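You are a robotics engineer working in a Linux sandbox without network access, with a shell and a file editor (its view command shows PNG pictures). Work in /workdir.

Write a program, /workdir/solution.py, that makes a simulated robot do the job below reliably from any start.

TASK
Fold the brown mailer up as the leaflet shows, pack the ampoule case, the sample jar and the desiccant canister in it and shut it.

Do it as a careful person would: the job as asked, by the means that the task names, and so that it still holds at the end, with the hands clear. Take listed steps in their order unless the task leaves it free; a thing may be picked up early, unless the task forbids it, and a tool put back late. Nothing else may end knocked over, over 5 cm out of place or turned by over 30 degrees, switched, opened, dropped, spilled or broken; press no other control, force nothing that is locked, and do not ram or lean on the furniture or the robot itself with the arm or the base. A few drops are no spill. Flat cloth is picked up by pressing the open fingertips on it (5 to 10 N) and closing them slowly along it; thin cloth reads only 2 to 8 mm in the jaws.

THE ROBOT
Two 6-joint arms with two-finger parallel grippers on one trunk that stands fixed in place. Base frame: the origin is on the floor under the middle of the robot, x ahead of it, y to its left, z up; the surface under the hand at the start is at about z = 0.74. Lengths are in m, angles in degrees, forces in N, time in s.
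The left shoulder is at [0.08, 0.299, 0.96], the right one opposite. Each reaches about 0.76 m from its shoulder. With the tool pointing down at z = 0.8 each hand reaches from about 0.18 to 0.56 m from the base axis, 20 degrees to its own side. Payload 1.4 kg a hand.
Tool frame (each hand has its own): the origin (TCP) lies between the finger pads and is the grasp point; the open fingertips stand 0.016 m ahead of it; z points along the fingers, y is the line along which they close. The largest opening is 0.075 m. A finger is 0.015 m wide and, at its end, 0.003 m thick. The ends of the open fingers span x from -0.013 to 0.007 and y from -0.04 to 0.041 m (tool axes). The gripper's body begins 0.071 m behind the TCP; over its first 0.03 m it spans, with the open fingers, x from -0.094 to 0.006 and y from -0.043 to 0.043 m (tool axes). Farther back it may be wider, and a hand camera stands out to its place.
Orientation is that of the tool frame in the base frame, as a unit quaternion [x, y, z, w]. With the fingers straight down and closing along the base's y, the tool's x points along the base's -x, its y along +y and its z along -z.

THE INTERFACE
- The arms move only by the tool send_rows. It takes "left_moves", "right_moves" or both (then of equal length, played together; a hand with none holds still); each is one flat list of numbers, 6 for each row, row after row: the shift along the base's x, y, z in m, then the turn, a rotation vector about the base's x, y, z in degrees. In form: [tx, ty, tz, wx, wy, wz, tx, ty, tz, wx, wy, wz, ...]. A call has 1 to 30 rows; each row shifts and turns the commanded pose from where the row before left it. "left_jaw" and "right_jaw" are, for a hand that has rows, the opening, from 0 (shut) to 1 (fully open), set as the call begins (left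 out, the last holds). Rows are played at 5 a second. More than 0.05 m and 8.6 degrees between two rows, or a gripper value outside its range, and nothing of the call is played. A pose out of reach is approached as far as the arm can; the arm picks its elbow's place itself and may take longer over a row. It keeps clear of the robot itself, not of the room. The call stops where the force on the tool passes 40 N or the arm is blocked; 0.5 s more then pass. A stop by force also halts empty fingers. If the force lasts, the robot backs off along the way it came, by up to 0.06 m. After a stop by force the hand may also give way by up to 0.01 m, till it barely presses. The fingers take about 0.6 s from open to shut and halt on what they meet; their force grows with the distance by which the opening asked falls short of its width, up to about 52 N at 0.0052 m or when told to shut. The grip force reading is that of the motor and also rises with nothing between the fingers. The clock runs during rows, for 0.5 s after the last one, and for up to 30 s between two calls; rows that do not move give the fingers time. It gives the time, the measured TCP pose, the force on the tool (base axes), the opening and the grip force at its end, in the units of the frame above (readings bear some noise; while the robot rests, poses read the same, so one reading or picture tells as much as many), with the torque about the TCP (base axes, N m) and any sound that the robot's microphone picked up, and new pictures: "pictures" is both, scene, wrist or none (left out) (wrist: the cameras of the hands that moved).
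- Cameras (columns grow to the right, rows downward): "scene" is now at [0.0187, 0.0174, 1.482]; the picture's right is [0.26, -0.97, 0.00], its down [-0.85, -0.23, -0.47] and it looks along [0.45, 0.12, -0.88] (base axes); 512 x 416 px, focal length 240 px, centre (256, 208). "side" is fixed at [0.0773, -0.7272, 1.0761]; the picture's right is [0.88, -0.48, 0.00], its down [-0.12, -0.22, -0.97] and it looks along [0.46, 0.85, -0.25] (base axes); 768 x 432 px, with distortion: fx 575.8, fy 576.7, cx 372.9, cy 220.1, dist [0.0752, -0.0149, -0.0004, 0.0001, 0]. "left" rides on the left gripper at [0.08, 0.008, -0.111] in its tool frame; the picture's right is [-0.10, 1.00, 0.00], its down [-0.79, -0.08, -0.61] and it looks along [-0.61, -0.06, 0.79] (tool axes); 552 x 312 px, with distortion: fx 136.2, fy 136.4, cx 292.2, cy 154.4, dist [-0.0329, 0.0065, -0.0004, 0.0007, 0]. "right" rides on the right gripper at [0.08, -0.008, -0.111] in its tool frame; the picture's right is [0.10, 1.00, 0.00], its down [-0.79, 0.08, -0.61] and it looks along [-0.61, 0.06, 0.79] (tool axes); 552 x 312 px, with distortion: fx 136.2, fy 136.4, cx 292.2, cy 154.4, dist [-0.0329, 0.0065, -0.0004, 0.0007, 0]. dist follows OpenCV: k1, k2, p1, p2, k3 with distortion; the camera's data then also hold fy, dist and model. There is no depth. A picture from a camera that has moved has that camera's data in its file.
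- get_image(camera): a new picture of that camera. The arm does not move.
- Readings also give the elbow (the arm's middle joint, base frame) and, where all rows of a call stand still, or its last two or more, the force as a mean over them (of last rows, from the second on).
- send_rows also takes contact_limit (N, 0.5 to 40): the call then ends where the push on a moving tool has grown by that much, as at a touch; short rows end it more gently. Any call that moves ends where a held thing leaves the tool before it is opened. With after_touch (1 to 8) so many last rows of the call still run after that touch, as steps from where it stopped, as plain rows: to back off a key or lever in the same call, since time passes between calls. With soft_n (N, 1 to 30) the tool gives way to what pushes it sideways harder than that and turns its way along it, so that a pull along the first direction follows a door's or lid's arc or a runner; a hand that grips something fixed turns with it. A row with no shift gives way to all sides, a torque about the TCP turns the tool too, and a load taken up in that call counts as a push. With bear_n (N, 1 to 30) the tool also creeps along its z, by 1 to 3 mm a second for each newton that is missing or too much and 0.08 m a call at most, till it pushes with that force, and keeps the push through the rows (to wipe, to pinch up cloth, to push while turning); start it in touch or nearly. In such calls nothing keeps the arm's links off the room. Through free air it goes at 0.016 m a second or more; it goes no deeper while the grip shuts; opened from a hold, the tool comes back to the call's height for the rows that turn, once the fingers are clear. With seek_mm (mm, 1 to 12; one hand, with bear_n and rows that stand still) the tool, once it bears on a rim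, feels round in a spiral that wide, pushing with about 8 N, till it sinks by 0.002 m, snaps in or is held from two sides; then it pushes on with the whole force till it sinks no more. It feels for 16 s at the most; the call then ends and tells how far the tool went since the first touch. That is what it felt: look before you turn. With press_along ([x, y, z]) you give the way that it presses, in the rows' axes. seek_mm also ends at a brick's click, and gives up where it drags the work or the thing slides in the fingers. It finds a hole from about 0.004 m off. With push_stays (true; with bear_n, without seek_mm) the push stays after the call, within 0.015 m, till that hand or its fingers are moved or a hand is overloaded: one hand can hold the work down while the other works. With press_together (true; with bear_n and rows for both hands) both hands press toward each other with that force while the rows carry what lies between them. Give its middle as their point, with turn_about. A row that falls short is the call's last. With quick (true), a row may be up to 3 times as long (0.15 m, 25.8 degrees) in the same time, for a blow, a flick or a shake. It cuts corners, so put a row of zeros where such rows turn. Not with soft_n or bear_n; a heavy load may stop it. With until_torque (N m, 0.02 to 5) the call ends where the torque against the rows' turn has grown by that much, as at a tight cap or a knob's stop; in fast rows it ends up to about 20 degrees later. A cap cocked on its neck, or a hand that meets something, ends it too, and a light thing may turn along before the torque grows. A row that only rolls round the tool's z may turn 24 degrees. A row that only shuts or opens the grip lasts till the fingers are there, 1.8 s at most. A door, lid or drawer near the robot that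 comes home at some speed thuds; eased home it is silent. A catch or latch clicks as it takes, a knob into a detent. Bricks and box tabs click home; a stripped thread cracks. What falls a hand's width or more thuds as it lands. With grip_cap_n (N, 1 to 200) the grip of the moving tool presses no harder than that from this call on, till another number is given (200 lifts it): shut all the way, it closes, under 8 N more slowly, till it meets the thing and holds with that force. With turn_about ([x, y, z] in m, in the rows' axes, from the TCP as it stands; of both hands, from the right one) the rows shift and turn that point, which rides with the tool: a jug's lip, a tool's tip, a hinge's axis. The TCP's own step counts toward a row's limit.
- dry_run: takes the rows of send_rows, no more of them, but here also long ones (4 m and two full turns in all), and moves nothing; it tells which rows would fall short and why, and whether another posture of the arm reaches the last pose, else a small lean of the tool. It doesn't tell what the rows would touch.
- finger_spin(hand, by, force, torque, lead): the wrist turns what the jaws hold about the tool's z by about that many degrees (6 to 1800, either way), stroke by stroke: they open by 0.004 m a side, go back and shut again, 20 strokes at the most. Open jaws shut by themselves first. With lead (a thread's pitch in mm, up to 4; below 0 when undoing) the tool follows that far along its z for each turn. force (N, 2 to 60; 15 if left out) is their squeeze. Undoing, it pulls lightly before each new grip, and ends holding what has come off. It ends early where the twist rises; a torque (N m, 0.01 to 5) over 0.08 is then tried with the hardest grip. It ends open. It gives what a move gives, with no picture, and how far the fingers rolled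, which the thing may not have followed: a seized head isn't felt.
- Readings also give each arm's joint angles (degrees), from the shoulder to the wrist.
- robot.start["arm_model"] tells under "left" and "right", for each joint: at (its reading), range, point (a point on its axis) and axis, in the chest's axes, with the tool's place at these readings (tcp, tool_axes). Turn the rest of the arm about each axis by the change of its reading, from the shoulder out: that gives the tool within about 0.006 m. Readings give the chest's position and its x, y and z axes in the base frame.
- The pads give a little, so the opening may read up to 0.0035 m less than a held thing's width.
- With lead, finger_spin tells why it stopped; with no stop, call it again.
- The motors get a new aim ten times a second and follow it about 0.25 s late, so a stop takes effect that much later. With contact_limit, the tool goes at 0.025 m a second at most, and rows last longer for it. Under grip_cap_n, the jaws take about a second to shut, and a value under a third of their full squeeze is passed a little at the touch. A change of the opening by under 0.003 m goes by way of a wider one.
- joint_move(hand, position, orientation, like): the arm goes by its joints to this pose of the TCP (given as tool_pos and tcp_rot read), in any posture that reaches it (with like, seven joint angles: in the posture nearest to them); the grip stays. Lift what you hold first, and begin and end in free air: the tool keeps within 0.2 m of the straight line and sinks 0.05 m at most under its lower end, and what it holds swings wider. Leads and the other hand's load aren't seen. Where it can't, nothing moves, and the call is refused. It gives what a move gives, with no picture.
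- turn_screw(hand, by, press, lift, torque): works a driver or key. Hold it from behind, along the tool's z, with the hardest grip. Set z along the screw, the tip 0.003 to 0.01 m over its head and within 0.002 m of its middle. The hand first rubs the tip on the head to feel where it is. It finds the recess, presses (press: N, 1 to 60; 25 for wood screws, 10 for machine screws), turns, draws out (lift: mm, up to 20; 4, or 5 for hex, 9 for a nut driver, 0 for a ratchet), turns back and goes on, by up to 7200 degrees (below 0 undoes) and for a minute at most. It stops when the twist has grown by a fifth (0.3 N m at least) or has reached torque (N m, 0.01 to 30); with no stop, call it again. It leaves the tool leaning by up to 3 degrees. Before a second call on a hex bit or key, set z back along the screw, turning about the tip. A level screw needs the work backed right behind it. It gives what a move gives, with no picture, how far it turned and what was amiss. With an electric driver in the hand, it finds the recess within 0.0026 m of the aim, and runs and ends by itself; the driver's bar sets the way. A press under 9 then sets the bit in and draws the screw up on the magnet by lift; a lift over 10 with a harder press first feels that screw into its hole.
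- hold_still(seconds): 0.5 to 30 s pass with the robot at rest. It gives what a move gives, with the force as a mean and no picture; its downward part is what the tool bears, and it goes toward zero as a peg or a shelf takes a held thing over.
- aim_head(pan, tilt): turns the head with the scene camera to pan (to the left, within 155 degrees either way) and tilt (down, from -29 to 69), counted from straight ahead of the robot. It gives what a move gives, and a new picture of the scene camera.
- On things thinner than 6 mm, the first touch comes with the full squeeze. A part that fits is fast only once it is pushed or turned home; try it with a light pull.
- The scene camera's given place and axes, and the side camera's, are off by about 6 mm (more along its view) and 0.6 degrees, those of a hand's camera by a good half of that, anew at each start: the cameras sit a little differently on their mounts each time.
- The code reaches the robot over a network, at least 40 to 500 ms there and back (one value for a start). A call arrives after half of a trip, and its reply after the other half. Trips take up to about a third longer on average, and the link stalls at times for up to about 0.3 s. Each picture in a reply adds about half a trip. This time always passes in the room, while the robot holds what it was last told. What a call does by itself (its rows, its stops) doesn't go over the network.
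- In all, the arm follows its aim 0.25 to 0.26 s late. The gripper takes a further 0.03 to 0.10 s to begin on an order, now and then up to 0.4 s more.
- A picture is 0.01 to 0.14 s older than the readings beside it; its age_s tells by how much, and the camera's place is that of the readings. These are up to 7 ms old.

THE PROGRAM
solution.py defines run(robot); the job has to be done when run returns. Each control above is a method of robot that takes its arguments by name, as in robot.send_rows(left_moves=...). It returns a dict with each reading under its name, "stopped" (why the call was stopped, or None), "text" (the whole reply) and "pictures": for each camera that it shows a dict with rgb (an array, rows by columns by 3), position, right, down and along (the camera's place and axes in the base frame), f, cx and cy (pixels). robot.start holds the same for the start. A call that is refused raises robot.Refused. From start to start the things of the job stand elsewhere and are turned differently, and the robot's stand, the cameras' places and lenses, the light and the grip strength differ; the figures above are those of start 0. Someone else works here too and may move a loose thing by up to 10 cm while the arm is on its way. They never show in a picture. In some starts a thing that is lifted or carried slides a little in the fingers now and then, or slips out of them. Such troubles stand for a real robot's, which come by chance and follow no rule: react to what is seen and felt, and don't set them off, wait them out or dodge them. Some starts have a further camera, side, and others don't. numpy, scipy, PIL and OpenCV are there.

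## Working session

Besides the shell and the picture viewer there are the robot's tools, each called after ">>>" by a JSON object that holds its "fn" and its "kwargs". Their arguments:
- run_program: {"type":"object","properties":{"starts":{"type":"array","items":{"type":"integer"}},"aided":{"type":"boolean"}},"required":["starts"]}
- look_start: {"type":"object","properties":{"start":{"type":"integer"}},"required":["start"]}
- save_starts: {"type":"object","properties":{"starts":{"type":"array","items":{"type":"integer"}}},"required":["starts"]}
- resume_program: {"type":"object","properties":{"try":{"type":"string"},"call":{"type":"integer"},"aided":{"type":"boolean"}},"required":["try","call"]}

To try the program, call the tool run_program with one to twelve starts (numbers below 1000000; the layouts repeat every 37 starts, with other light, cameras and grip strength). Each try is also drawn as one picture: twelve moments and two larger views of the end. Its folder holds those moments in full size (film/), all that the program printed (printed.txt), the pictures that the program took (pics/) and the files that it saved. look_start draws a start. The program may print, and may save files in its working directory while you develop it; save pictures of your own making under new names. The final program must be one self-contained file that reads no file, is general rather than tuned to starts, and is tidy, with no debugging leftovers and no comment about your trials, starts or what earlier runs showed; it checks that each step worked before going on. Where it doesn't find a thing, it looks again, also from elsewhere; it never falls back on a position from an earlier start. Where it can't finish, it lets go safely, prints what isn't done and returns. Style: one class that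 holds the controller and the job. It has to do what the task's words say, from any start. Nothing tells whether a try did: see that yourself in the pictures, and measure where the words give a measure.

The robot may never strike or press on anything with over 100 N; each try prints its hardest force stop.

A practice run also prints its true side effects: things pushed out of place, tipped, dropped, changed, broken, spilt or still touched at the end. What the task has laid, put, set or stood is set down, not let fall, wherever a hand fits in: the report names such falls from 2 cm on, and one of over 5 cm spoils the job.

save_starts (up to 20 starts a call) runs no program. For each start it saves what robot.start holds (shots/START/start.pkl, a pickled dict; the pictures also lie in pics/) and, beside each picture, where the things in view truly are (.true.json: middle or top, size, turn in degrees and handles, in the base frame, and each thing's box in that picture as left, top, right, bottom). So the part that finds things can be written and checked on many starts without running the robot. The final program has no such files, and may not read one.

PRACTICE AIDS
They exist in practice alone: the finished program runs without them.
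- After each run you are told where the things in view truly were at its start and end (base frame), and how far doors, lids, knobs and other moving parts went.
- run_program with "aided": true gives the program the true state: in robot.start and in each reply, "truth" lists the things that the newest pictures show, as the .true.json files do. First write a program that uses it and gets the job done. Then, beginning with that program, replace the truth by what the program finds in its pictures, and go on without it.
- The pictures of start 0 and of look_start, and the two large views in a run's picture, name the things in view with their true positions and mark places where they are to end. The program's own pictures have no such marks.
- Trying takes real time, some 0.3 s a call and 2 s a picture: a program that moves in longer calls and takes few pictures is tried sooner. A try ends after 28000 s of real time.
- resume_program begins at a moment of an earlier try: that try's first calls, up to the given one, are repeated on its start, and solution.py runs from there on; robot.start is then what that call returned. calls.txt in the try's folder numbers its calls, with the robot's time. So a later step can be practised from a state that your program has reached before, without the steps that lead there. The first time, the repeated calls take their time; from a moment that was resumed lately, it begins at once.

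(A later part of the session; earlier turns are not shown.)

```bash
cd /workdir; cat p1.py p2.py
```

```text
# ---------------------------------------------------------------- the things to pack
# Length, width, the height at which it is looked for, and its place in the mailer.

THINGS = {'ampoule case': (70, 30, 16, (40, 0)), 'desiccant canister': (30, 30, 11, (-10, -20)),
          'sample jar': (37, 37, 21, (-37, 16))}

# ---------------------------------------------------------------- what is estimated
# Per arm: joint offsets, base, tool and camera mount; the head camera; one picture's own error; the mailer.

ARM = {'left': slice(0, 24), 'right': slice(24, 48)}
HEAD, SHOT, BOX, CREASES = slice(48, 54), slice(54, 60), slice(60, 63), slice(63, 62 + len(NAMES))
INDEX = {name: CREASES.start + k for k, name in enumerate(NAMES[1:])}
ARM_MEAN = [0, 0.5, 0.8, 0, 0, 0] + [0, 0, 0, 0, -0.9, 0] + [0, 0, -2, 0, 0, 0] + [0] * 6
ARM_SPREAD = [0.4, 0.5, 0.5, 2, 1.6, 1.6] + [10, 3, 3, 0.4, 0.4, 0.4] + [1, 1, 1, 0.3, 0.3, 1] + [2.5, 2.5, 5] + [0.25] * 3
SHOT_SPREAD = [0.7] * 3 + [0.2] * 3
CAMERAS = ('scene',) + HANDS
# The part of the bench that is mapped: its middle, half its size, and the size of a cell.
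BENCH = ((480, 0), (360, 680), 4)


def cells(middle, half, size):
    """The points of a level grid."""
    axes = [m + size * np.arange(-int(h / size), int(h / size) + 1) for m, h in zip(middle, half)]
    return np.stack(np.meshgrid(*axes, indexing='ij'), -1).astype(float)


def brownness(tone):
    """1 for card, -1 for what is not, 0 for what is hidden, too dark to tell or may lie on card."""
    red, yellow, light = np.moveaxis(tone, -1, 0)
    card = np.minimum(ramp(red, 0.12, 0.3), ramp(yellow, -0.04, 0.12))
    return np.nan_to_num((2 * card - 1) * np.maximum(ramp(light, -1.0, -0.6), ramp(card, 0.7, 1) * ramp(light, -1.6, -1.3))
                         * (1 - ramp(yellow, 0.55, 0.7)))


class Packer:
    def __init__(self, robot):
        self.robot, self.now = robot, robot.start
        self.x = np.r_[ARM_MEAN, ARM_MEAN, np.zeros(CREASES.stop - 48)]
        self.cov = np.diag(np.r_[ARM_SPREAD, ARM_SPREAD, [5] * 3, [0.5] * 3, SHOT_SPREAD, 8, 8, 2,
                                 [0.3] * len(INDEX)] ** 2)
        self.mount = {h: inv(self.read(h)) @ self.stated(self.now['pictures'][h]) for h in HANDS}
        self.sent, self.aim, self.angles, self.slack = {}, {}, {}, {}
        self.jaw = {hand: 75 for hand in HANDS}
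        self.adrift = set()                                   # hands whose last command the robot changed
        self.clicks = 0
        self.things, self.packed, self.locked = {}, set(), set()
        self.room = self.footing = None
        for hand in HANDS:
            self.restart(hand)

    # ------------------------------------------------------------ readings and estimates

    def read(self, hand):
        return pose(1000 * np.array(self.now[hand + '_tool_pos']),
                    Rotation.from_quat(self.now[hand + '_tcp_rot']).as_matrix())

    def gap(self, hand):
        return 1000 * self.now[hand + '_finger_gap']

    @staticmethod
    def stated(picture):
        axes = np.array([picture[k] for k in ('right', 'down', 'along')]).T
        return pose(1000 * np.array(picture['position']), Rotation.from_matrix(axes).as_matrix())

    def arm_errors(self, hand, x):
        e, base = x[ARM[hand]], np.array([60, 300 * SIDE[hand], 920])
        return e[:6], pose(e[6:9]) @ about(base, e[9:12]), nudge(e[12:18]), nudge(e[18:])

    def tool(self, hand, angles, x):
        offsets, base, tool, _ = self.arm_errors(hand, x)
        return base @ forward(hand, angles + offsets)[0] @ tool

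    def tip(self, hand):
        """Where the fingertips really are."""
        return self.tool(hand, inverse(hand, self.read(hand))[0] - FLEX * self.strain(hand), self.x) @ TIP

    def strain(self, hand):
        """How far a load holds each joint back from its command."""
        return inverse(hand, self.sent[hand])[0] - self.slack[hand] - inverse(hand, self.read(hand))[0]

    @staticmethod
    def levers(hand, angles):
        tool, points, axes = forward(hand, angles)
        return np.cross(axes, (tool @ TIP)[:3, 3] - points)

    def effort(self, hand):
        """The force with which the fingertips push, in the mailer's frame."""
        levers = self.levers(hand, inverse(hand, self.read(hand))[0]) / (STIFFNESS * FRICTION)[:, None]
        return np.linalg.lstsq(levers, self.strain(hand) / FRICTION, rcond=None)[0] @ self.box()[:3, :3]

    def where(self, hand, frame=np.eye(4)):
        """The fingertips in a frame that is given in the mailer's."""
        return (inv(self.box() @ frame) @ self.tip(hand))[:3, 3]

    def motor_angles(self, hand, tip):
        offsets, base, tool, _ = self.arm_errors(hand, self.x)
        angles, reach = inverse(hand, inv(base) @ tip @ inv(tool @ TIP))
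        return angles - offsets, reach

    def spheres(self, hand, tip, gap=0):
        return arm_spheres(hand, inverse(hand, tip @ inv(TIP))[0], gap)

    def box(self, x=None):
        return on_table((self.x if x is None else x)[BOX])

    def crease(self, name):
        return self.x[INDEX[name]]

    def assume(self, part, mean, spread):
        """Forget what was known of a part of the estimate and start it anew."""
        if isinstance(part, str):
            part = slice(INDEX[part], INDEX[part] + 1)
        self.x[part] = mean
        self.cov[part, :] = self.cov[:, part] = 0
        self.cov[part, part] = np.diag(np.broadcast_to(np.square(spread), self.x[part].shape))

    # ------------------------------------------------------------ pictures

    def shoot(self, camera):
        """A picture, its colours relative to the bench's, and the readings that go with it."""
        picture = self.now['pictures'].get(camera) or self.robot.get_image(camera=camera)['pictures'][camera]
        rgb = cv2.GaussianBlur(picture['rgb'].astype(np.float32), (5, 5), 0.6)
        red, green, blue = np.moveaxis(np.log(rgb + 4), -1, 0)
        tone = np.dstack([red - green, green - blue, green])
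        lit = tone[(tone[..., 2] > 4.1) & (tone[..., 1] > -0.1)]
        tone -= np.median(lit[lit[:, 0] < np.percentile(lit[:, 0], 5) + 0.07], 0)
        return dict(picture, name=camera, tone=tone, brown=rgb[..., 0] - rgb[..., 1], light=rgb.mean(2),
                    angles=inverse(camera, self.read(camera))[0] if camera in HANDS else None,
                    robot=np.vstack([self.spheres(h, self.tip(h), self.gap(h)) for h in HANDS]))

    def camera(self, picture, x=None):
        x, name = self.x if x is None else x, picture['name']
        if name not in HANDS:
            return self.stated(picture) @ nudge(x[HEAD]) @ nudge(x[SHOT])
        return (self.tool(name, picture['angles'], x) @ TIP @ nudge(x[SHOT]) @ inv(TIP)
                @ self.mount[name] @ nudge(x[ARM[name]][18:]))

    def from_above(self, picture, grid, height=0):
        """The picture's colours on a level grid; nan where the robot is in the way."""
        camera = self.camera(picture)
        eye, points = camera[:3, 3], np.dstack([grid, np.full(grid.shape[:2], TABLE + height)])
        local = apply(inv(camera), points)
        pixels = np.where(local[..., 2:] > 0.3 * norm(local, axis=2)[..., None], project(picture, local), -9)
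        tone = cv2.remap(picture['tone'], pixels.astype(np.float32), None, cv2.INTER_LINEAR, borderValue=[np.nan] * 3)
        rays = points[::3, ::3] - eye
        centres, radii = picture['robot'][:, :3] - eye, picture['robot'][:, 3]
        around_eye = norm(centres, axis=1) < 45
        limits = np.sqrt((centres[~around_eye] ** 2).sum(1) - radii[~around_eye] ** 2)
        hidden = ((rays / norm(rays, axis=2)[..., None]) @ centres[~around_eye].T > limits).any(2)
        for level in (PLATE_MIDDLE[2] + PLATE_HALF[2], PLATE_MIDDLE[2] - PLATE_HALF[2]):
            crossing = eye + rays * ((level - eye[2]) / rays[..., 2:])
            hidden |= (abs(crossing - PLATE_MIDDLE) < PLATE_HALF + 5).all(2)
        tone[cv2.resize(hidden.astype(np.float32), grid.shape[1::-1]) > 0.3] = np.nan
        return tone

    # ------------------------------------------------------------ finding the mailer by its area

    def view(self, picture, grid):
        """What is needed to compare the mailer's model with a picture."""
        tone = self.from_above(picture, grid)
        brown = brownness(tone)
        weight = ramp(brown, 0.3, 0.9)
        shade = np.nan_to_num(tone[..., 2])
        return dict(eye=self.camera(picture)[:3, 3], grid=grid, brown=brown, weight=weight,
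                    shade=weight * (shade - np.average(shade, weights=weight + 1e-9)))

    @staticmethod
    def paint(view, frames):
        """Which panel each cell of a view should show, counted from 1."""
        eye, grid = view['eye'], view['grid']
        labels = np.zeros(grid.shape[:2], np.uint8)
        corners = np.einsum('nij,nj->ni', frames[CORNER_PANEL, :3], CORNERS)
        flat = eye[:2] + (corners - eye)[:, :2] * ((eye[2] - TABLE) / np.maximum(eye[2] - corners[:, 2:], 15))
        flat = np.round((flat - grid[0, 0])[:, ::-1] * 16 / (grid[1, 0, 0] - grid[0, 0, 0])).astype(np.int32)
        middles = np.array([np.bincount(CORNER_PANEL, c) for c in corners.T]).T / np.bincount(CORNER_PANEL)[:, None]
        for k in np.argsort(middles[:, 2] - 0.2 * norm((middles - eye)[:, :2], axis=1)):
            cv2.fillPoly(labels, [flat[CORNER_PANEL == k]], int(k) + 1, shift=4)
        return labels

    def match(self, views, x):
        """How well the model covers just the card, with each panel evenly shaded."""
        frames, score = panel_frames(self.box(x), x[CREASES]), 0
        for view in views:
            labels = self.paint(view, frames)
            inside = labels > 0
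            count, shade = (np.bincount(labels[inside], view[key][inside], 1) for key in ('weight', 'shade'))
            score += view['brown'][inside].sum() + 6 * (shade ** 2 / (count + 20)).sum()
        return score

    def agreement(self, view):
        """The share of the model's area that the picture confirms."""
        brown = view['brown'][self.paint(view, panel_frames(self.box(), self.x[CREASES])) > 0]
        return brown.clip(0).sum() / (abs(brown).sum() + 50)

    def scan(self, views, x, ranges):
        """Improve the estimate one number at a time, each within its range; gives the score and the estimate."""
        x = x.copy()
        for share in (1, 1, 0.25):
            for i, (low, high) in ranges.items():
                span = share * (high - low)
                values = np.linspace(max(low, x[i] - span), min(high, x[i] + span), int(np.clip(span / 7, 6, 16)))
                values = np.r_[x[i], values]
                scores = [self.match(views, np.r_[x[:i], value, x[i + 1:]]) for value in values]
                x[i] = values[np.argmax(scores)]
        return max(scores), x

    def search(self, picture, turn=180):
        """Look for the mailer, in the shape that it is believed to have, all over the bench."""
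        view = self.view(picture, cells((420, 60), (560, 640), 5))
        x, best = self.x.copy(), (-np.inf, None)
        for yaw in self.x[BOX][2] + np.arange(-turn, turn, 5):
            x[BOX] = 420, 60, yaw
            shape = self.paint(view, panel_frames(self.box(x), x[CREASES]))[56:-56, 72:-72] > 0
            scores = cv2.matchTemplate(view['brown'].astype(np.float32), shape.astype(np.float32), cv2.TM_CCORR)
            i, j = np.unravel_index(scores.argmax(), scores.shape)
            best = max(best, (scores[i, j], (420 + 5 * (i - 56), 60 + 5 * (j - 72), wrap(yaw))))
        self.x[BOX] = best[1]

    def inspect(self, doubts=(), guesses=({},), cameras=CAMERAS, slip=14):
        """Find the mailer anew, and the creases in doubt, each within its range, from the best of some guesses."""
        pictures, doubts = [self.shoot(camera) for camera in cameras], dict(doubts)
        for last in (False, True):
            grid = cells(apply(self.box(), (0, 50, 0))[:2], (300, 300), 2.5)
            views = [self.view(picture, grid) for picture in pictures]
            ranges = {i: (self.x[i] - d, self.x[i] + d) for i, d in zip(np.r_[BOX], (slip, slip, slip / 2))}
            ranges.update({INDEX[name]: limits for name, limits in doubts.items()})
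            starts = [self.x.copy() for _ in guesses]
            for x, guess in zip(starts, guesses):
                x[[INDEX[name] for name in guess]] = list(guess.values())
            self.x = max((self.scan(views, x, ranges) for x in starts), key=lambda found: found[0])[1]
            at_limit = any(min(self.x[i] - ranges[i][0], ranges[i][1] - self.x[i]) < 0.5 for i in np.r_[BOX])
            if self.agreement(views[0]) > 0.85 and (last or not at_limit):
                break
            if last:
                raise RuntimeError('the mailer is not seen as expected')
            self.search(pictures[0])
        self.assume(BOX, self.x[BOX], (4, 4, 1.5))
        for name in doubts:
            self.assume(name, self.crease(name), 3)
        for picture in pictures:
            self.fit_card(picture)

    # ------------------------------------------------------------ fitting edges

    def twists(self, frame_of, x, parts):
        """How a frame moves with each number of the estimate."""
        out, back = np.zeros((6, len(x))), inv(frame_of(x))
        for i in np.r_[parts]:
            step = frame_of(x + 0.01 * np.eye(len(x))[i]) @ back
            out[:, i] = 100 * np.r_[step[:3, 3], step[2, 1], step[0, 2], step[1, 0]]
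        return out

    @staticmethod
    def edge_motion(picture, camera, points, along, outward):
        """Pixels of edge points, the edge's normals there, and how a twist moves them along these."""
        back = inv(camera)
        pixels, *moved = [project(picture, apply(back, points + 0.1 * d)) for d in (0, along, outward, *np.eye(3))]
        tangent, out, *shifts = 10 * (np.array(moved) - pixels)
        normal = tangent[:, ::-1] * (1, -1) / (norm(tangent, axis=1)[:, None] + 1e-9)
        normal *= np.sign((normal * out).sum(1))[:, None]
        gain = (np.array(shifts) * normal).sum(2).T
        return pixels, normal, gain, np.c_[gain, np.cross(points, gain)]

    def card_edges(self, picture, x):
        """The mailer's outline as the picture should show it."""
        camera, frames = self.camera(picture, x), panel_frames(self.box(x), x[CREASES])
        eye, panel = camera[:3, 3], EDGES[:, 0].astype(int)
        u, v, up, origin = frames[panel][:, :3].transpose(2, 0, 1)
        middle = origin + EDGES[:, 1:2] * u + EDGES[:, 2:3] * v + CARD / 2 * up
        outward = EDGES[:, 3:4] * u + EDGES[:, 4:5] * v
        hidden_cut = ((eye - middle) * outward).sum(1) < 0
        points = middle + up * (CARD / 2 * hidden_cut * np.sign(((eye - middle) * up).sum(1)))[:, None]
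        pixels, normal, gain, motion = self.edge_motion(picture, camera, points, np.cross(up, outward), outward)
        pixel = gain / ((gain * gain).sum(1)[:, None] + 1e-9)
        seen = (apply(inv(camera), points)[:, 2] > 30) & np.isfinite(sample(picture['light'], pixels))
        keep = np.flatnonzero(seen)
        behind, beside, within = (first_hit(frames, eye, middle[keep] + k * pixel[keep]) for k in (1.5, 4, -2))
        keep = keep[np.isinf(behind) & np.isinf(beside) & np.isfinite(within)]
        parts = (ARM[picture['name']] if picture['name'] in HANDS else HEAD, SHOT)
        twists = self.twists(self.box, x, BOX) - self.twists(lambda y: self.camera(picture, y), x, parts)
        jacobian = motion[keep] @ twists
        for k, (_, point, axis, _) in enumerate(list(PANELS.values())[1:], 1):
            spin = np.radians(frames[k][:3, :2] @ axis)
            twist = np.r_[np.cross(apply(frames[k], (*point, CARD / 2)), spin), spin]
            jacobian[:, CREASES.start + k - 1] = motion[keep] @ twist * CARRIED[panel[keep], k]
        return pixels[keep], normal[keep], jacobian, panel[keep]

    def finger_edges(self, picture, x):
        """The open fingers' outline as their own camera should show it."""
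        hand, half = picture['name'], self.gap(picture['name']) / 2
        z, thick, slant = FINGER.T
        lines = []
        for s in (1, -1):
            for line, out in ((np.c_[6 + 0 * z, s * (half + thick), z], s), (np.c_[slant, s * half + 0 * z, z], -s)):
                lines += [(p, line[-1] - line[0], (0, out, 0)) for p in line]
            lines += [((5, s * (half + 0.8), 16), (0, 1, 0), (0, 0, 1))] * 4
        points, along, outward = np.array(lines, float).transpose(1, 0, 2)

        def mount(y):
            return self.mount[hand] @ nudge(y[ARM[hand]][18:])

        pixels, normal, _, motion = self.edge_motion(picture, mount(x), points + (0, -0.7, 0), along, outward)
        return pixels, normal, -motion @ self.twists(mount, x, np.r_[ARM[hand]][18:]), np.zeros(len(pixels), int)

    @staticmethod
    def edge_offsets(image, light, pixels, normal, reach):
        """How far out along each normal the image falls most steeply; nan where no edge shows."""
        steps = np.arange(-reach.max() - 1.5, reach.max() + 1.51, 0.25)
        line = pixels[:, None] + steps[None, :, None] * normal[:, None]
        profile, steps = sample(image, line), steps[6:-6]
        fall = np.nan_to_num(profile[:, :-12] - profile[:, 12:])
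        if light is not None:
            shade = sample(light, line, 0)
            fall[np.minimum(shade[:, :-12], shade[:, 12:]) < 0.4 * np.nanmedian(shade[:, 0])] = 0
        best = (fall * np.exp(-0.5 * (steps / reach[:, None]) ** 2) * (abs(steps) <= reach[:, None])).argmax(1)
        peak = fall[np.arange(len(best)), best]
        weight = np.clip(fall - 0.6 * peak[:, None], 0, None) * (abs(np.arange(len(steps)) - best[:, None]) < 8)
        return np.where(peak > 12, (weight * steps).sum(1) / (weight.sum(1) + 1e-9), np.nan)

    def fit(self, picture, edges, image, light=None, noise=1.0):
        """Refine the estimate until the edges lie where the picture has them; gives their last offsets."""
        self.assume(SHOT, 0, SHOT_SPREAD)
        prior, x = inv(self.cov), self.x.copy()
        for share in (1, 0.7, 0.45, 0.3, 0.15, 0.05):
            pixels, normal, jacobian, panel = edges(picture, x)
            if len(pixels) < 10:
                return np.zeros(0), np.zeros(0, int)
            spread = np.sqrt(((jacobian @ self.cov) * jacobian).sum(1))
            reach = np.clip(2 + 2.5 * share * np.minimum(spread, 10), 2.5, None)
            offsets = self.edge_offsets(image, light, pixels, normal, reach)
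            found = np.isfinite(offsets)
            a, b, scale = jacobian[found], offsets[found], reach[found] / 4
            step = np.zeros(len(x))
            for width in (3, 2, 1, 1, 1):
                weight = 1 / (1 + ((b - a @ step) / (width * scale)) ** 2) / noise ** 2
                information = prior + a.T @ (a * weight[:, None])
                step = np.linalg.solve(information, a.T @ (weight * b) - prior @ (x - self.x))
            x += step
        self.x, self.cov = x, inv(information)
        self.cov = (self.cov + self.cov.T) / 2
        return offsets - jacobian @ step, panel

    def fit_card(self, picture):
        return self.fit(picture, self.card_edges, picture['brown'], picture['light'])

    def fit_fingers(self, picture):
        return self.fit(picture, self.finger_edges, -picture['light'], noise=0.5)
```

```bash
cd /workdir; cat p3.py p4.py
```

```text
    # ------------------------------------------------------------ finding the things and the free bench

    def spot(self, picture, name, grid):
        """The best match for a thing on a grid: its score and its (x, y, yaw)."""
        length, width, height, _ = THINGS[name]
        tone, size = self.from_above(picture, grid, height), grid[1, 0, 0] - grid[0, 0, 0]
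        seen = np.isfinite(tone[..., 0]).astype(np.float32)
        red, yellow, light = np.moveaxis(np.nan_to_num(tone), -1, 0)
        blue = ramp(-yellow, 0.25, 0.45)
        colour = {'ampoule case': np.maximum(blue, ramp(red - 1.5 * yellow, 0.08, 0.2) * ramp(light, -1.0, -0.7)),
                  'desiccant canister': ramp(yellow, 0.42, 0.65) * ramp(red, 0.35, 0.5),
                  'sample jar': ramp(-light, 0.45, 0.8) * ramp(-yellow, -0.4, -0.2)}[name]
        ground = np.maximum((abs(red) < 0.1) & (abs(yellow) < 0.13), (red > 0.17) & (yellow > 0.08)) * (1 - colour)
        offsets, best = cells((0, 0), (54, 54), size), (-np.inf, None, None)

        def mean(values, kernel):
            kernel = (kernel / kernel.sum()).astype(np.float32)
            return cv2.filter2D(values, -1, kernel, borderType=cv2.BORDER_CONSTANT)

        for yaw in range(0, 180, 12) if length > width else [0]:
            along, across = np.moveaxis(abs(offsets @ rot((0, 0, yaw))[:2, :2]), -1, 0)
            out = np.maximum(along - length / 2, across - width / 2) if length > width else np.hypot(along, across) - width / 2
            inside, ring = out < 0, (out > 5) & (out < 14)
            score = (mean(colour, inside) / (0.2 + 0.8 * mean(seen, inside))
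                     - (mean(seen * (1 - ground) + 0.5 * colour, ring) + 0.02) / (mean(seen, ring) + 0.02))
            if length > width:
                score -= 0.5 * (1 - ramp(mean(blue, out < 3), 0.01, 0.05))
            peak = np.unravel_index(score.argmax(), score.shape)
            best = max(best, (score[peak], peak, yaw))
        score, peak, yaw = best
        along, across = np.moveaxis((grid - grid[peak]) @ rot((0, 0, yaw))[:2, :2], -1, 0)
        window = (abs(along) < length / 2 + 5) & (abs(across) < width / 2 + 6)
        if seen[window].mean() < 0.97 or score < 0.3:
            return score - 0.1, np.r_[grid[peak], yaw]
        weights = colour[window] + 1e-9
        (xx, xy), (_, yy) = np.cov(grid[window].T, aweights=weights)
        return score, np.r_[np.average(grid[window], 0, weights), atand(2 * xy, xx - yy) / 2]

    def find(self, name, pictures, near=None):
        """Look for a thing in these pictures, all over the bench or near a place; gives whether it was seen."""
        grid = cells(*BENCH[:2], 3) if near is None else cells(near[:2], (150, 150), 1.5)
        score, place = max((self.spot(picture, name, grid) for picture in pictures), key=lambda found: found[0])
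        if score > 0.4:
            self.things[name] = place
        return score > 0.4

    def map_bench(self, pictures):
        """Chart how far each spot is from anything in the way, and how far inside the bench's near edge."""
        grid = cells(*BENCH)
        tones = np.array([self.from_above(picture, grid) for picture in pictures])
        green = ((abs(tones[..., 0]) < 0.09) & (abs(tones[..., 1]) < 0.11) & (tones[..., 2] > -0.7)).any(0)
        green = cv2.morphologyEx(green.astype(np.uint8), cv2.MORPH_OPEN, np.ones((4, 4), np.uint8))
        _, labels, sizes, _ = cv2.connectedComponentsWithStats(green)
        green = np.isin(labels, 1 + np.flatnonzero(sizes[1:, 4] > 0.15 * sizes[1:, 4].max()))
        hull = cv2.approxPolyDP(cv2.convexHull(grid[green].astype(np.float32)), 12, True)[:, 0].astype(float)
        footing, beyond = np.full(green.shape, np.inf), np.zeros(green.shape, bool)
        for a, b in zip(hull, np.roll(hull, -1, 0)):
            inward = (b - a)[::-1] * (-1, 1) / norm(b - a)
            if a @ inward > 0:
                footing = np.minimum(footing, (grid - a) @ inward)
            else:
                beyond |= (grid - a) @ inward < 0
        taken = np.isfinite(tones[..., 0]).any(0) & ~green & (footing > 12)
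        view = self.view(pictures[0], grid)
        blank = self.paint(view, panel_frames(self.box(), self.x[CREASES])) > 0
        taken &= cv2.dilate(blank.astype(np.uint8), np.ones((9, 9), np.uint8)) == 0
        for name, place in self.things.items():
            taken &= norm(grid - place[:2], axis=2) > THINGS[name][0] / 2 + 26
        taken = cv2.morphologyEx((taken | beyond).astype(np.uint8), cv2.MORPH_OPEN, np.ones((3, 3), np.uint8))
        self.room = BENCH[2] * (cv2.distanceTransform(1 - taken, cv2.DIST_L2, 5) - cv2.distanceTransform(taken, cv2.DIST_L2, 5))
        self.footing = np.minimum(footing, 1000)

    @staticmethod
    def charted(chart, points):
        """A chart's values at these points."""
        middle, half, size = BENCH
        cell = (np.asarray(points)[..., :2] - middle + half) / size
        return map_coordinates(chart, np.moveaxis(cell, -1, 0), order=1, mode='nearest')

    # ------------------------------------------------------------ moving

    def restart(self, hand):
        """Take the hand's present place as the one it was sent to."""
        self.sent[hand] = self.read(hand)
        self.angles[hand], self.slack[hand] = inverse(hand, self.sent[hand])[0], np.zeros(6)
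        self.aim[hand] = (self.tip(hand), FREE)

    def at(self, point, matrix, force=FREE):
        """A waypoint given in the mailer's frame: fingertips there, pushing with that force."""
        box = self.box()
        return box @ pose(point, matrix), box[:3, :3] @ force

    def command(self, hand, tip, force):
        """The pose to send so that the soft, sticky joints bring the fingertips there and push with that force."""
        angles = self.motor_angles(hand, tip)[0]
        angles = angles + (1 + FLEX) * self.levers(hand, angles) @ force / STIFFNESS
        self.slack[hand] = np.clip(self.slack[hand] + 3 * (angles - self.angles[hand]), -FRICTION, FRICTION)
        self.angles[hand] = angles
        return forward(hand, np.clip(angles + self.slack[hand], LOWEST + 1, HIGHEST - 1))[0]

    def route(self, hand, waypoints, step):
        """The waypoints with enough others between them for one row each."""
        path, (a, pull) = [], self.aim[hand]
        for b, push in waypoints:
            count = int(max(norm(b[:3, 3] - a[:3, 3]) / step, norm(rotvec(b @ inv(a))) / 6.5, norm(push - pull) / 5) + 0.99)
            path += [(blend(a, b, t), pull + t * (push - pull)) for t in np.linspace(0, 1, max(count, 1) + 1)[1:]]
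            a, pull = b, push
        return path

    def plan_rows(self, routes, rest, braced):
        """The rows for these routes, each with the number of its waypoint; a braced hand pushes against the other."""
        rows = []
        for i in range(max(map(len, routes.values())) + rest):
            goals = {}
            for hand, route in routes.items():
                self.aim[hand] = route[min(i, len(route) - 1)]
                goals[hand] = self.command(hand, *self.aim[hand])
                if braced:
                    tip, press = self.aim[OTHER[hand]]
                    goals[OTHER[hand]] = self.command(OTHER[hand], tip, press - self.aim[hand][1] * (0.5, 0.5, 0))
            steps = {h: np.r_[(goal - self.sent[h])[:3, 3] / 1000, rotvec(goal @ inv(self.sent[h]))]
                     for h, goal in goals.items()}
            parts = 1 + int(max(max(norm(s[:3]) / 0.049, norm(s[3:]) / 8.5) for s in steps.values()))
            rows += parts * [(i, {h: s / parts for h, s in steps.items()})]
            self.sent.update(goals)
        return rows

    def send(self, rows, jaws, **options):
        """Play some rows; gives why they were stopped, or None."""
        self.jaw.update(jaws)
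        options.update({h + '_moves': [float(v) for row in rows for v in row[h]] for h in rows[0]})
        options.update({h + '_jaw': float(np.clip(gap / 75, 0, 1)) for h, gap in jaws.items()})
        self.now = self.robot.send_rows(**options)
        self.clicks += (self.now.get('heard') or '').count('click')
        if self.now['stopped']:
            for hand in HANDS:
                self.restart(hand)
        for hand, shift, turn in re.findall(r'(left|right) hand out of reach.*?short by ([\d.]+) m and ([\d.]+)', self.now['text']):
            self.adrift.add(hand)
            if float(shift) > 0.012 or float(turn) > 5:
                self.restart(hand)
                raise RuntimeError(f'the {hand} hand fell short of its aim')
        return self.now['stopped']

    def move(self, paths, step=35, jaws=(), rest=0, braced=False, pictures='none', again=2, **options):
        """Take one or both hands through their waypoints; a stop that leaves the work undisturbed is got over."""
        routes = {hand: self.route(hand, waypoints, step) for hand, waypoints in paths.items()}
        rows = self.plan_rows(routes, rest, braced)
        holding = {h: [aim] for h, aim in self.aim.items() if h not in paths and aim[1].any()}
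        for first in range(0, len(rows), 30):
            reason = self.send([row for _, row in rows[first:first + 30]], dict(jaws),
                               pictures=pictures if first + 30 >= len(rows) else 'none', **options)
            if not reason:
                continue
            row = re.search(r'row (\d+)', reason)
            if not (again and row and ('left the tool' in reason or any(f'({h} hand)' in reason for h in holding))):
                raise RuntimeError(reason)
            if holding:
                self.move(holding, again=0)
            done = rows[min(first + int(row[1]) - 1, len(rows) - 1)][0]
            remainder = {h: route[min(done, len(route) - 1):] for h, route in routes.items()}
            return self.move(remainder, step, jaws, rest, braced, pictures, again - 1, **options)

    def go(self, hand, waypoints, step=35, jaw=None, **options):
        """Take one hand through waypoints that are given in the mailer's frame."""
        self.move({hand: [self.at(*w) for w in waypoints]}, step, {} if jaw is None else {hand: jaw}, **options)

    def both(self, waypoints, step=20, jaw=None, **options):
        """Take both hands through waypoints; these come from a function of the hand."""
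        self.move({h: [self.at(*w) for w in waypoints(h)] for h in HANDS}, step,
                  {} if jaw is None else dict.fromkeys(HANDS, jaw), **options)

    def grip(self, hands, gap, rows=3, **options):
        """Work the jaws with the arms at rest."""
        reason = self.send([dict.fromkeys(hands, np.zeros(6))] * rows, dict.fromkeys(hands, gap), **options)
        if reason:
            raise RuntimeError(reason)

    def wait(self, seconds):
        self.now = self.robot.hold_still(seconds=seconds)

    def reaches(self, hand, tip, spare=12):
        """Whether the arm can take that pose and keep clear of its own plate."""
        angles, reach = self.motor_angles(hand, tip)
        if reach < spare or (angles < LOWEST + 5).any() or (angles > HIGHEST - 5).any():
            return False
        spheres = arm_spheres(hand, angles, 40)[:-6]
        return (norm((abs(spheres[:, :3] - PLATE_MIDDLE) - PLATE_HALF).clip(0), axis=1) - spheres[:, 3]).min() > 12

    def flight(self, hand, tip, height):
        """Waypoints up to that height, over by the joints, so that the wrist turns the way it can, and down."""
        start, end = (shifted(f, (0, 0, max(TABLE + height - f[2, 3], 0))) for f in (self.aim[hand][0], tip))
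        a, b = self.motor_angles(hand, start)[0], self.motor_angles(hand, end)[0]
        path = [pose(blend(start, end, t)[:3, 3], self.tool(hand, a + t * (b - a), self.x)[:3, :3])
                for t in np.linspace(0, 1, int(abs(b - a).max() / 25) + 2)[1:-1]]
        rises, sinks = int(start[2, 3] > self.aim[hand][0][2, 3] + 1), int(end[2, 3] > tip[2, 3] + 1)
        return [(frame, FREE) for frame in [start] * 2 * rises + path + [end] * 2 * sinks + [tip]]

    def fly(self, tips, height, jaw=None, **options):
        """Take hands to poses in the base frame, crossing at that height at least."""
        self.move({h: self.flight(h, tip, height) for h, tip in tips.items()}, 42,
                  {} if jaw is None else dict.fromkeys(tips, jaw), **options)

    def hop(self, hand, point, matrix, height, jaw=None, **options):
        self.fly({hand: self.at(point, matrix)[0]}, height, jaw, **options)

    def press(self, hand, spot, matrix, force):
        """Hold the mailer down at that spot with shut fingers."""
        z = CARD + 3 * abs(matrix[2, 1]) + 7 * abs(matrix[2, 0])
        self.go(hand, [((*spot, 40), matrix), ((*spot, 12), matrix), ((*spot, z), matrix),
                       ((*spot, z), matrix, (0, 0, -force))], 25, jaw=0)

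    def release(self, hands, distance=30):
        """Stop pushing, and draw back: upright hands straight up, leaning ones along their fingers."""
        paths = {}
        for hand in hands:
            tip = self.aim[hand][0]
            back = np.array([0, 0, 1]) if tip[2, 2] < -0.8 else -tip[:3, 2]
            paths[hand] = [(tip, FREE), (shifted(tip, distance * back), FREE)]
        self.move(paths)

    def let_go(self):
        """After a setback: take the load off, open what grips and draw the low hands back."""
        self.move({h: [(self.tip(h), FREE)] for h in HANDS})
        for hand in HANDS:
            gripping = self.gap(hand) > self.jaw[hand] + 1
            self.grip([hand], self.gap(hand) + 16 * gripping, grip_cap_n=200)
        low = [hand for hand in HANDS if self.tip(hand)[2, 3] < TABLE + 190]
        if low:
            self.release(low, 70)

    def settle(self):
        """In free air, make sure of the commands of hands that fell short."""
        for hand in sorted(self.adrift):
            try:
                place, turn = self.now[hand + '_tool_pos'], self.now[hand + '_tcp_rot']
                sent = self.read(hand)
                self.now = self.robot.joint_move(hand=hand, position=place, orientation=turn)
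                self.sent[hand] = sent
            except self.robot.Refused:
                continue
        self.adrift.clear()

    def park(self, hands, **options):
        """Take hands out of the way, and out of the head camera's view."""
        self.fly({h: pose((330, 292 * SIDE[h], TABLE + 320), attitude(0, 28)) for h in hands}, 190, **options)

    def stand_by(self, hands=HANDS, height=130, jaw=None):
        """Take hands beside the mailer, where their cameras see it."""
        box = self.box()
        x, y = np.clip(box[:2, 3], (350, -110), (450, 130))
        self.fly({h: pose((x, y + SIDE[h] * (170 + 120 * max(SIDE[h] * box[1, 1], 0)), TABLE + height),
                          attitude(-60 * SIDE[h], 10)) for h in hands}, 110, jaw, pictures='both')
        if len(hands) == 2:
            self.settle()

    def until(self, what, done, step, check, tries=3):
        """Repeat a step until a check shows that it has worked."""
        for _ in range(tries):
            if done():
                return
            try:
                step()
                check()
            except RuntimeError as setback:
                print(f'Setback with {what}: {setback}')
                self.let_go()
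                check()
        if not done():
            raise RuntimeError(f'could not manage {what}')

    # ------------------------------------------------------------ feeling and bending panels

    def frame(self, name, changes=()):
        """A panel's frame in the mailer's, with some creases at other angles than now."""
        changes = dict(changes)
        return panel_frames(np.eye(4), [changes.get(n, self.crease(n)) for n in INDEX])[NAMES.index(name)]

    @staticmethod
    def standoff(name, spot, matrix):
        """How far behind a spot of a panel the tips of shut fingers are when the fingers touch it."""
        outline = SHUT @ matrix.T
        over = panel_at(outline + (*spot[:2], 0)) == NAMES.index(name)
        over[:4] = True
        return outline[over, 2].max()

    def behind(self, name, angle, spot, matrix, push=0, crease=None):
        """A waypoint with the shut fingers at a spot of a panel's outside, when its crease, or another, is at that angle."""
        frame = self.frame(name, {crease or name: angle})
        return apply(frame, (*spot, -self.standoff(name, spot, frame[:3, :3].T @ matrix))), matrix, push * frame[:3, 2]

    def felt(self, hand, name, angle):
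        """The angle, near the given one, at which a panel lies against the fingers."""
        for _ in range(4):
            tip = inv(self.box() @ self.frame(name, {name: angle})) @ self.tip(hand)
            angle += atand(tip[2, 3] + self.standoff(name, tip[:2, 3], tip[:3, :3]), radius_of(name, tip[:2, 3]))
        return angle

    def bend(self, hand, name, angle, goal, spot, matrix, stride=25):
        """Push a panel round its crease in strides, each with the force that the last one showed to be needed."""
        needed, extra = SPRING * LENGTH[name] / radius_of(name, spot), 0
        for _ in range(int((goal - angle) / stride) + 5):
            aim = min(angle + stride, goal + 2)
            self.go(hand, [self.behind(name, a, spot, matrix, needed + extra) for a in np.linspace(angle, aim, 4)[1:]],
                    15, braced=True)
            angle = self.felt(hand, name, aim)
            extra = np.clip(self.effort(hand) @ self.frame(name, {name: angle})[:3, 2] - needed, -1.5, 12)
            if angle > goal - 3:
                break
        return angle
```

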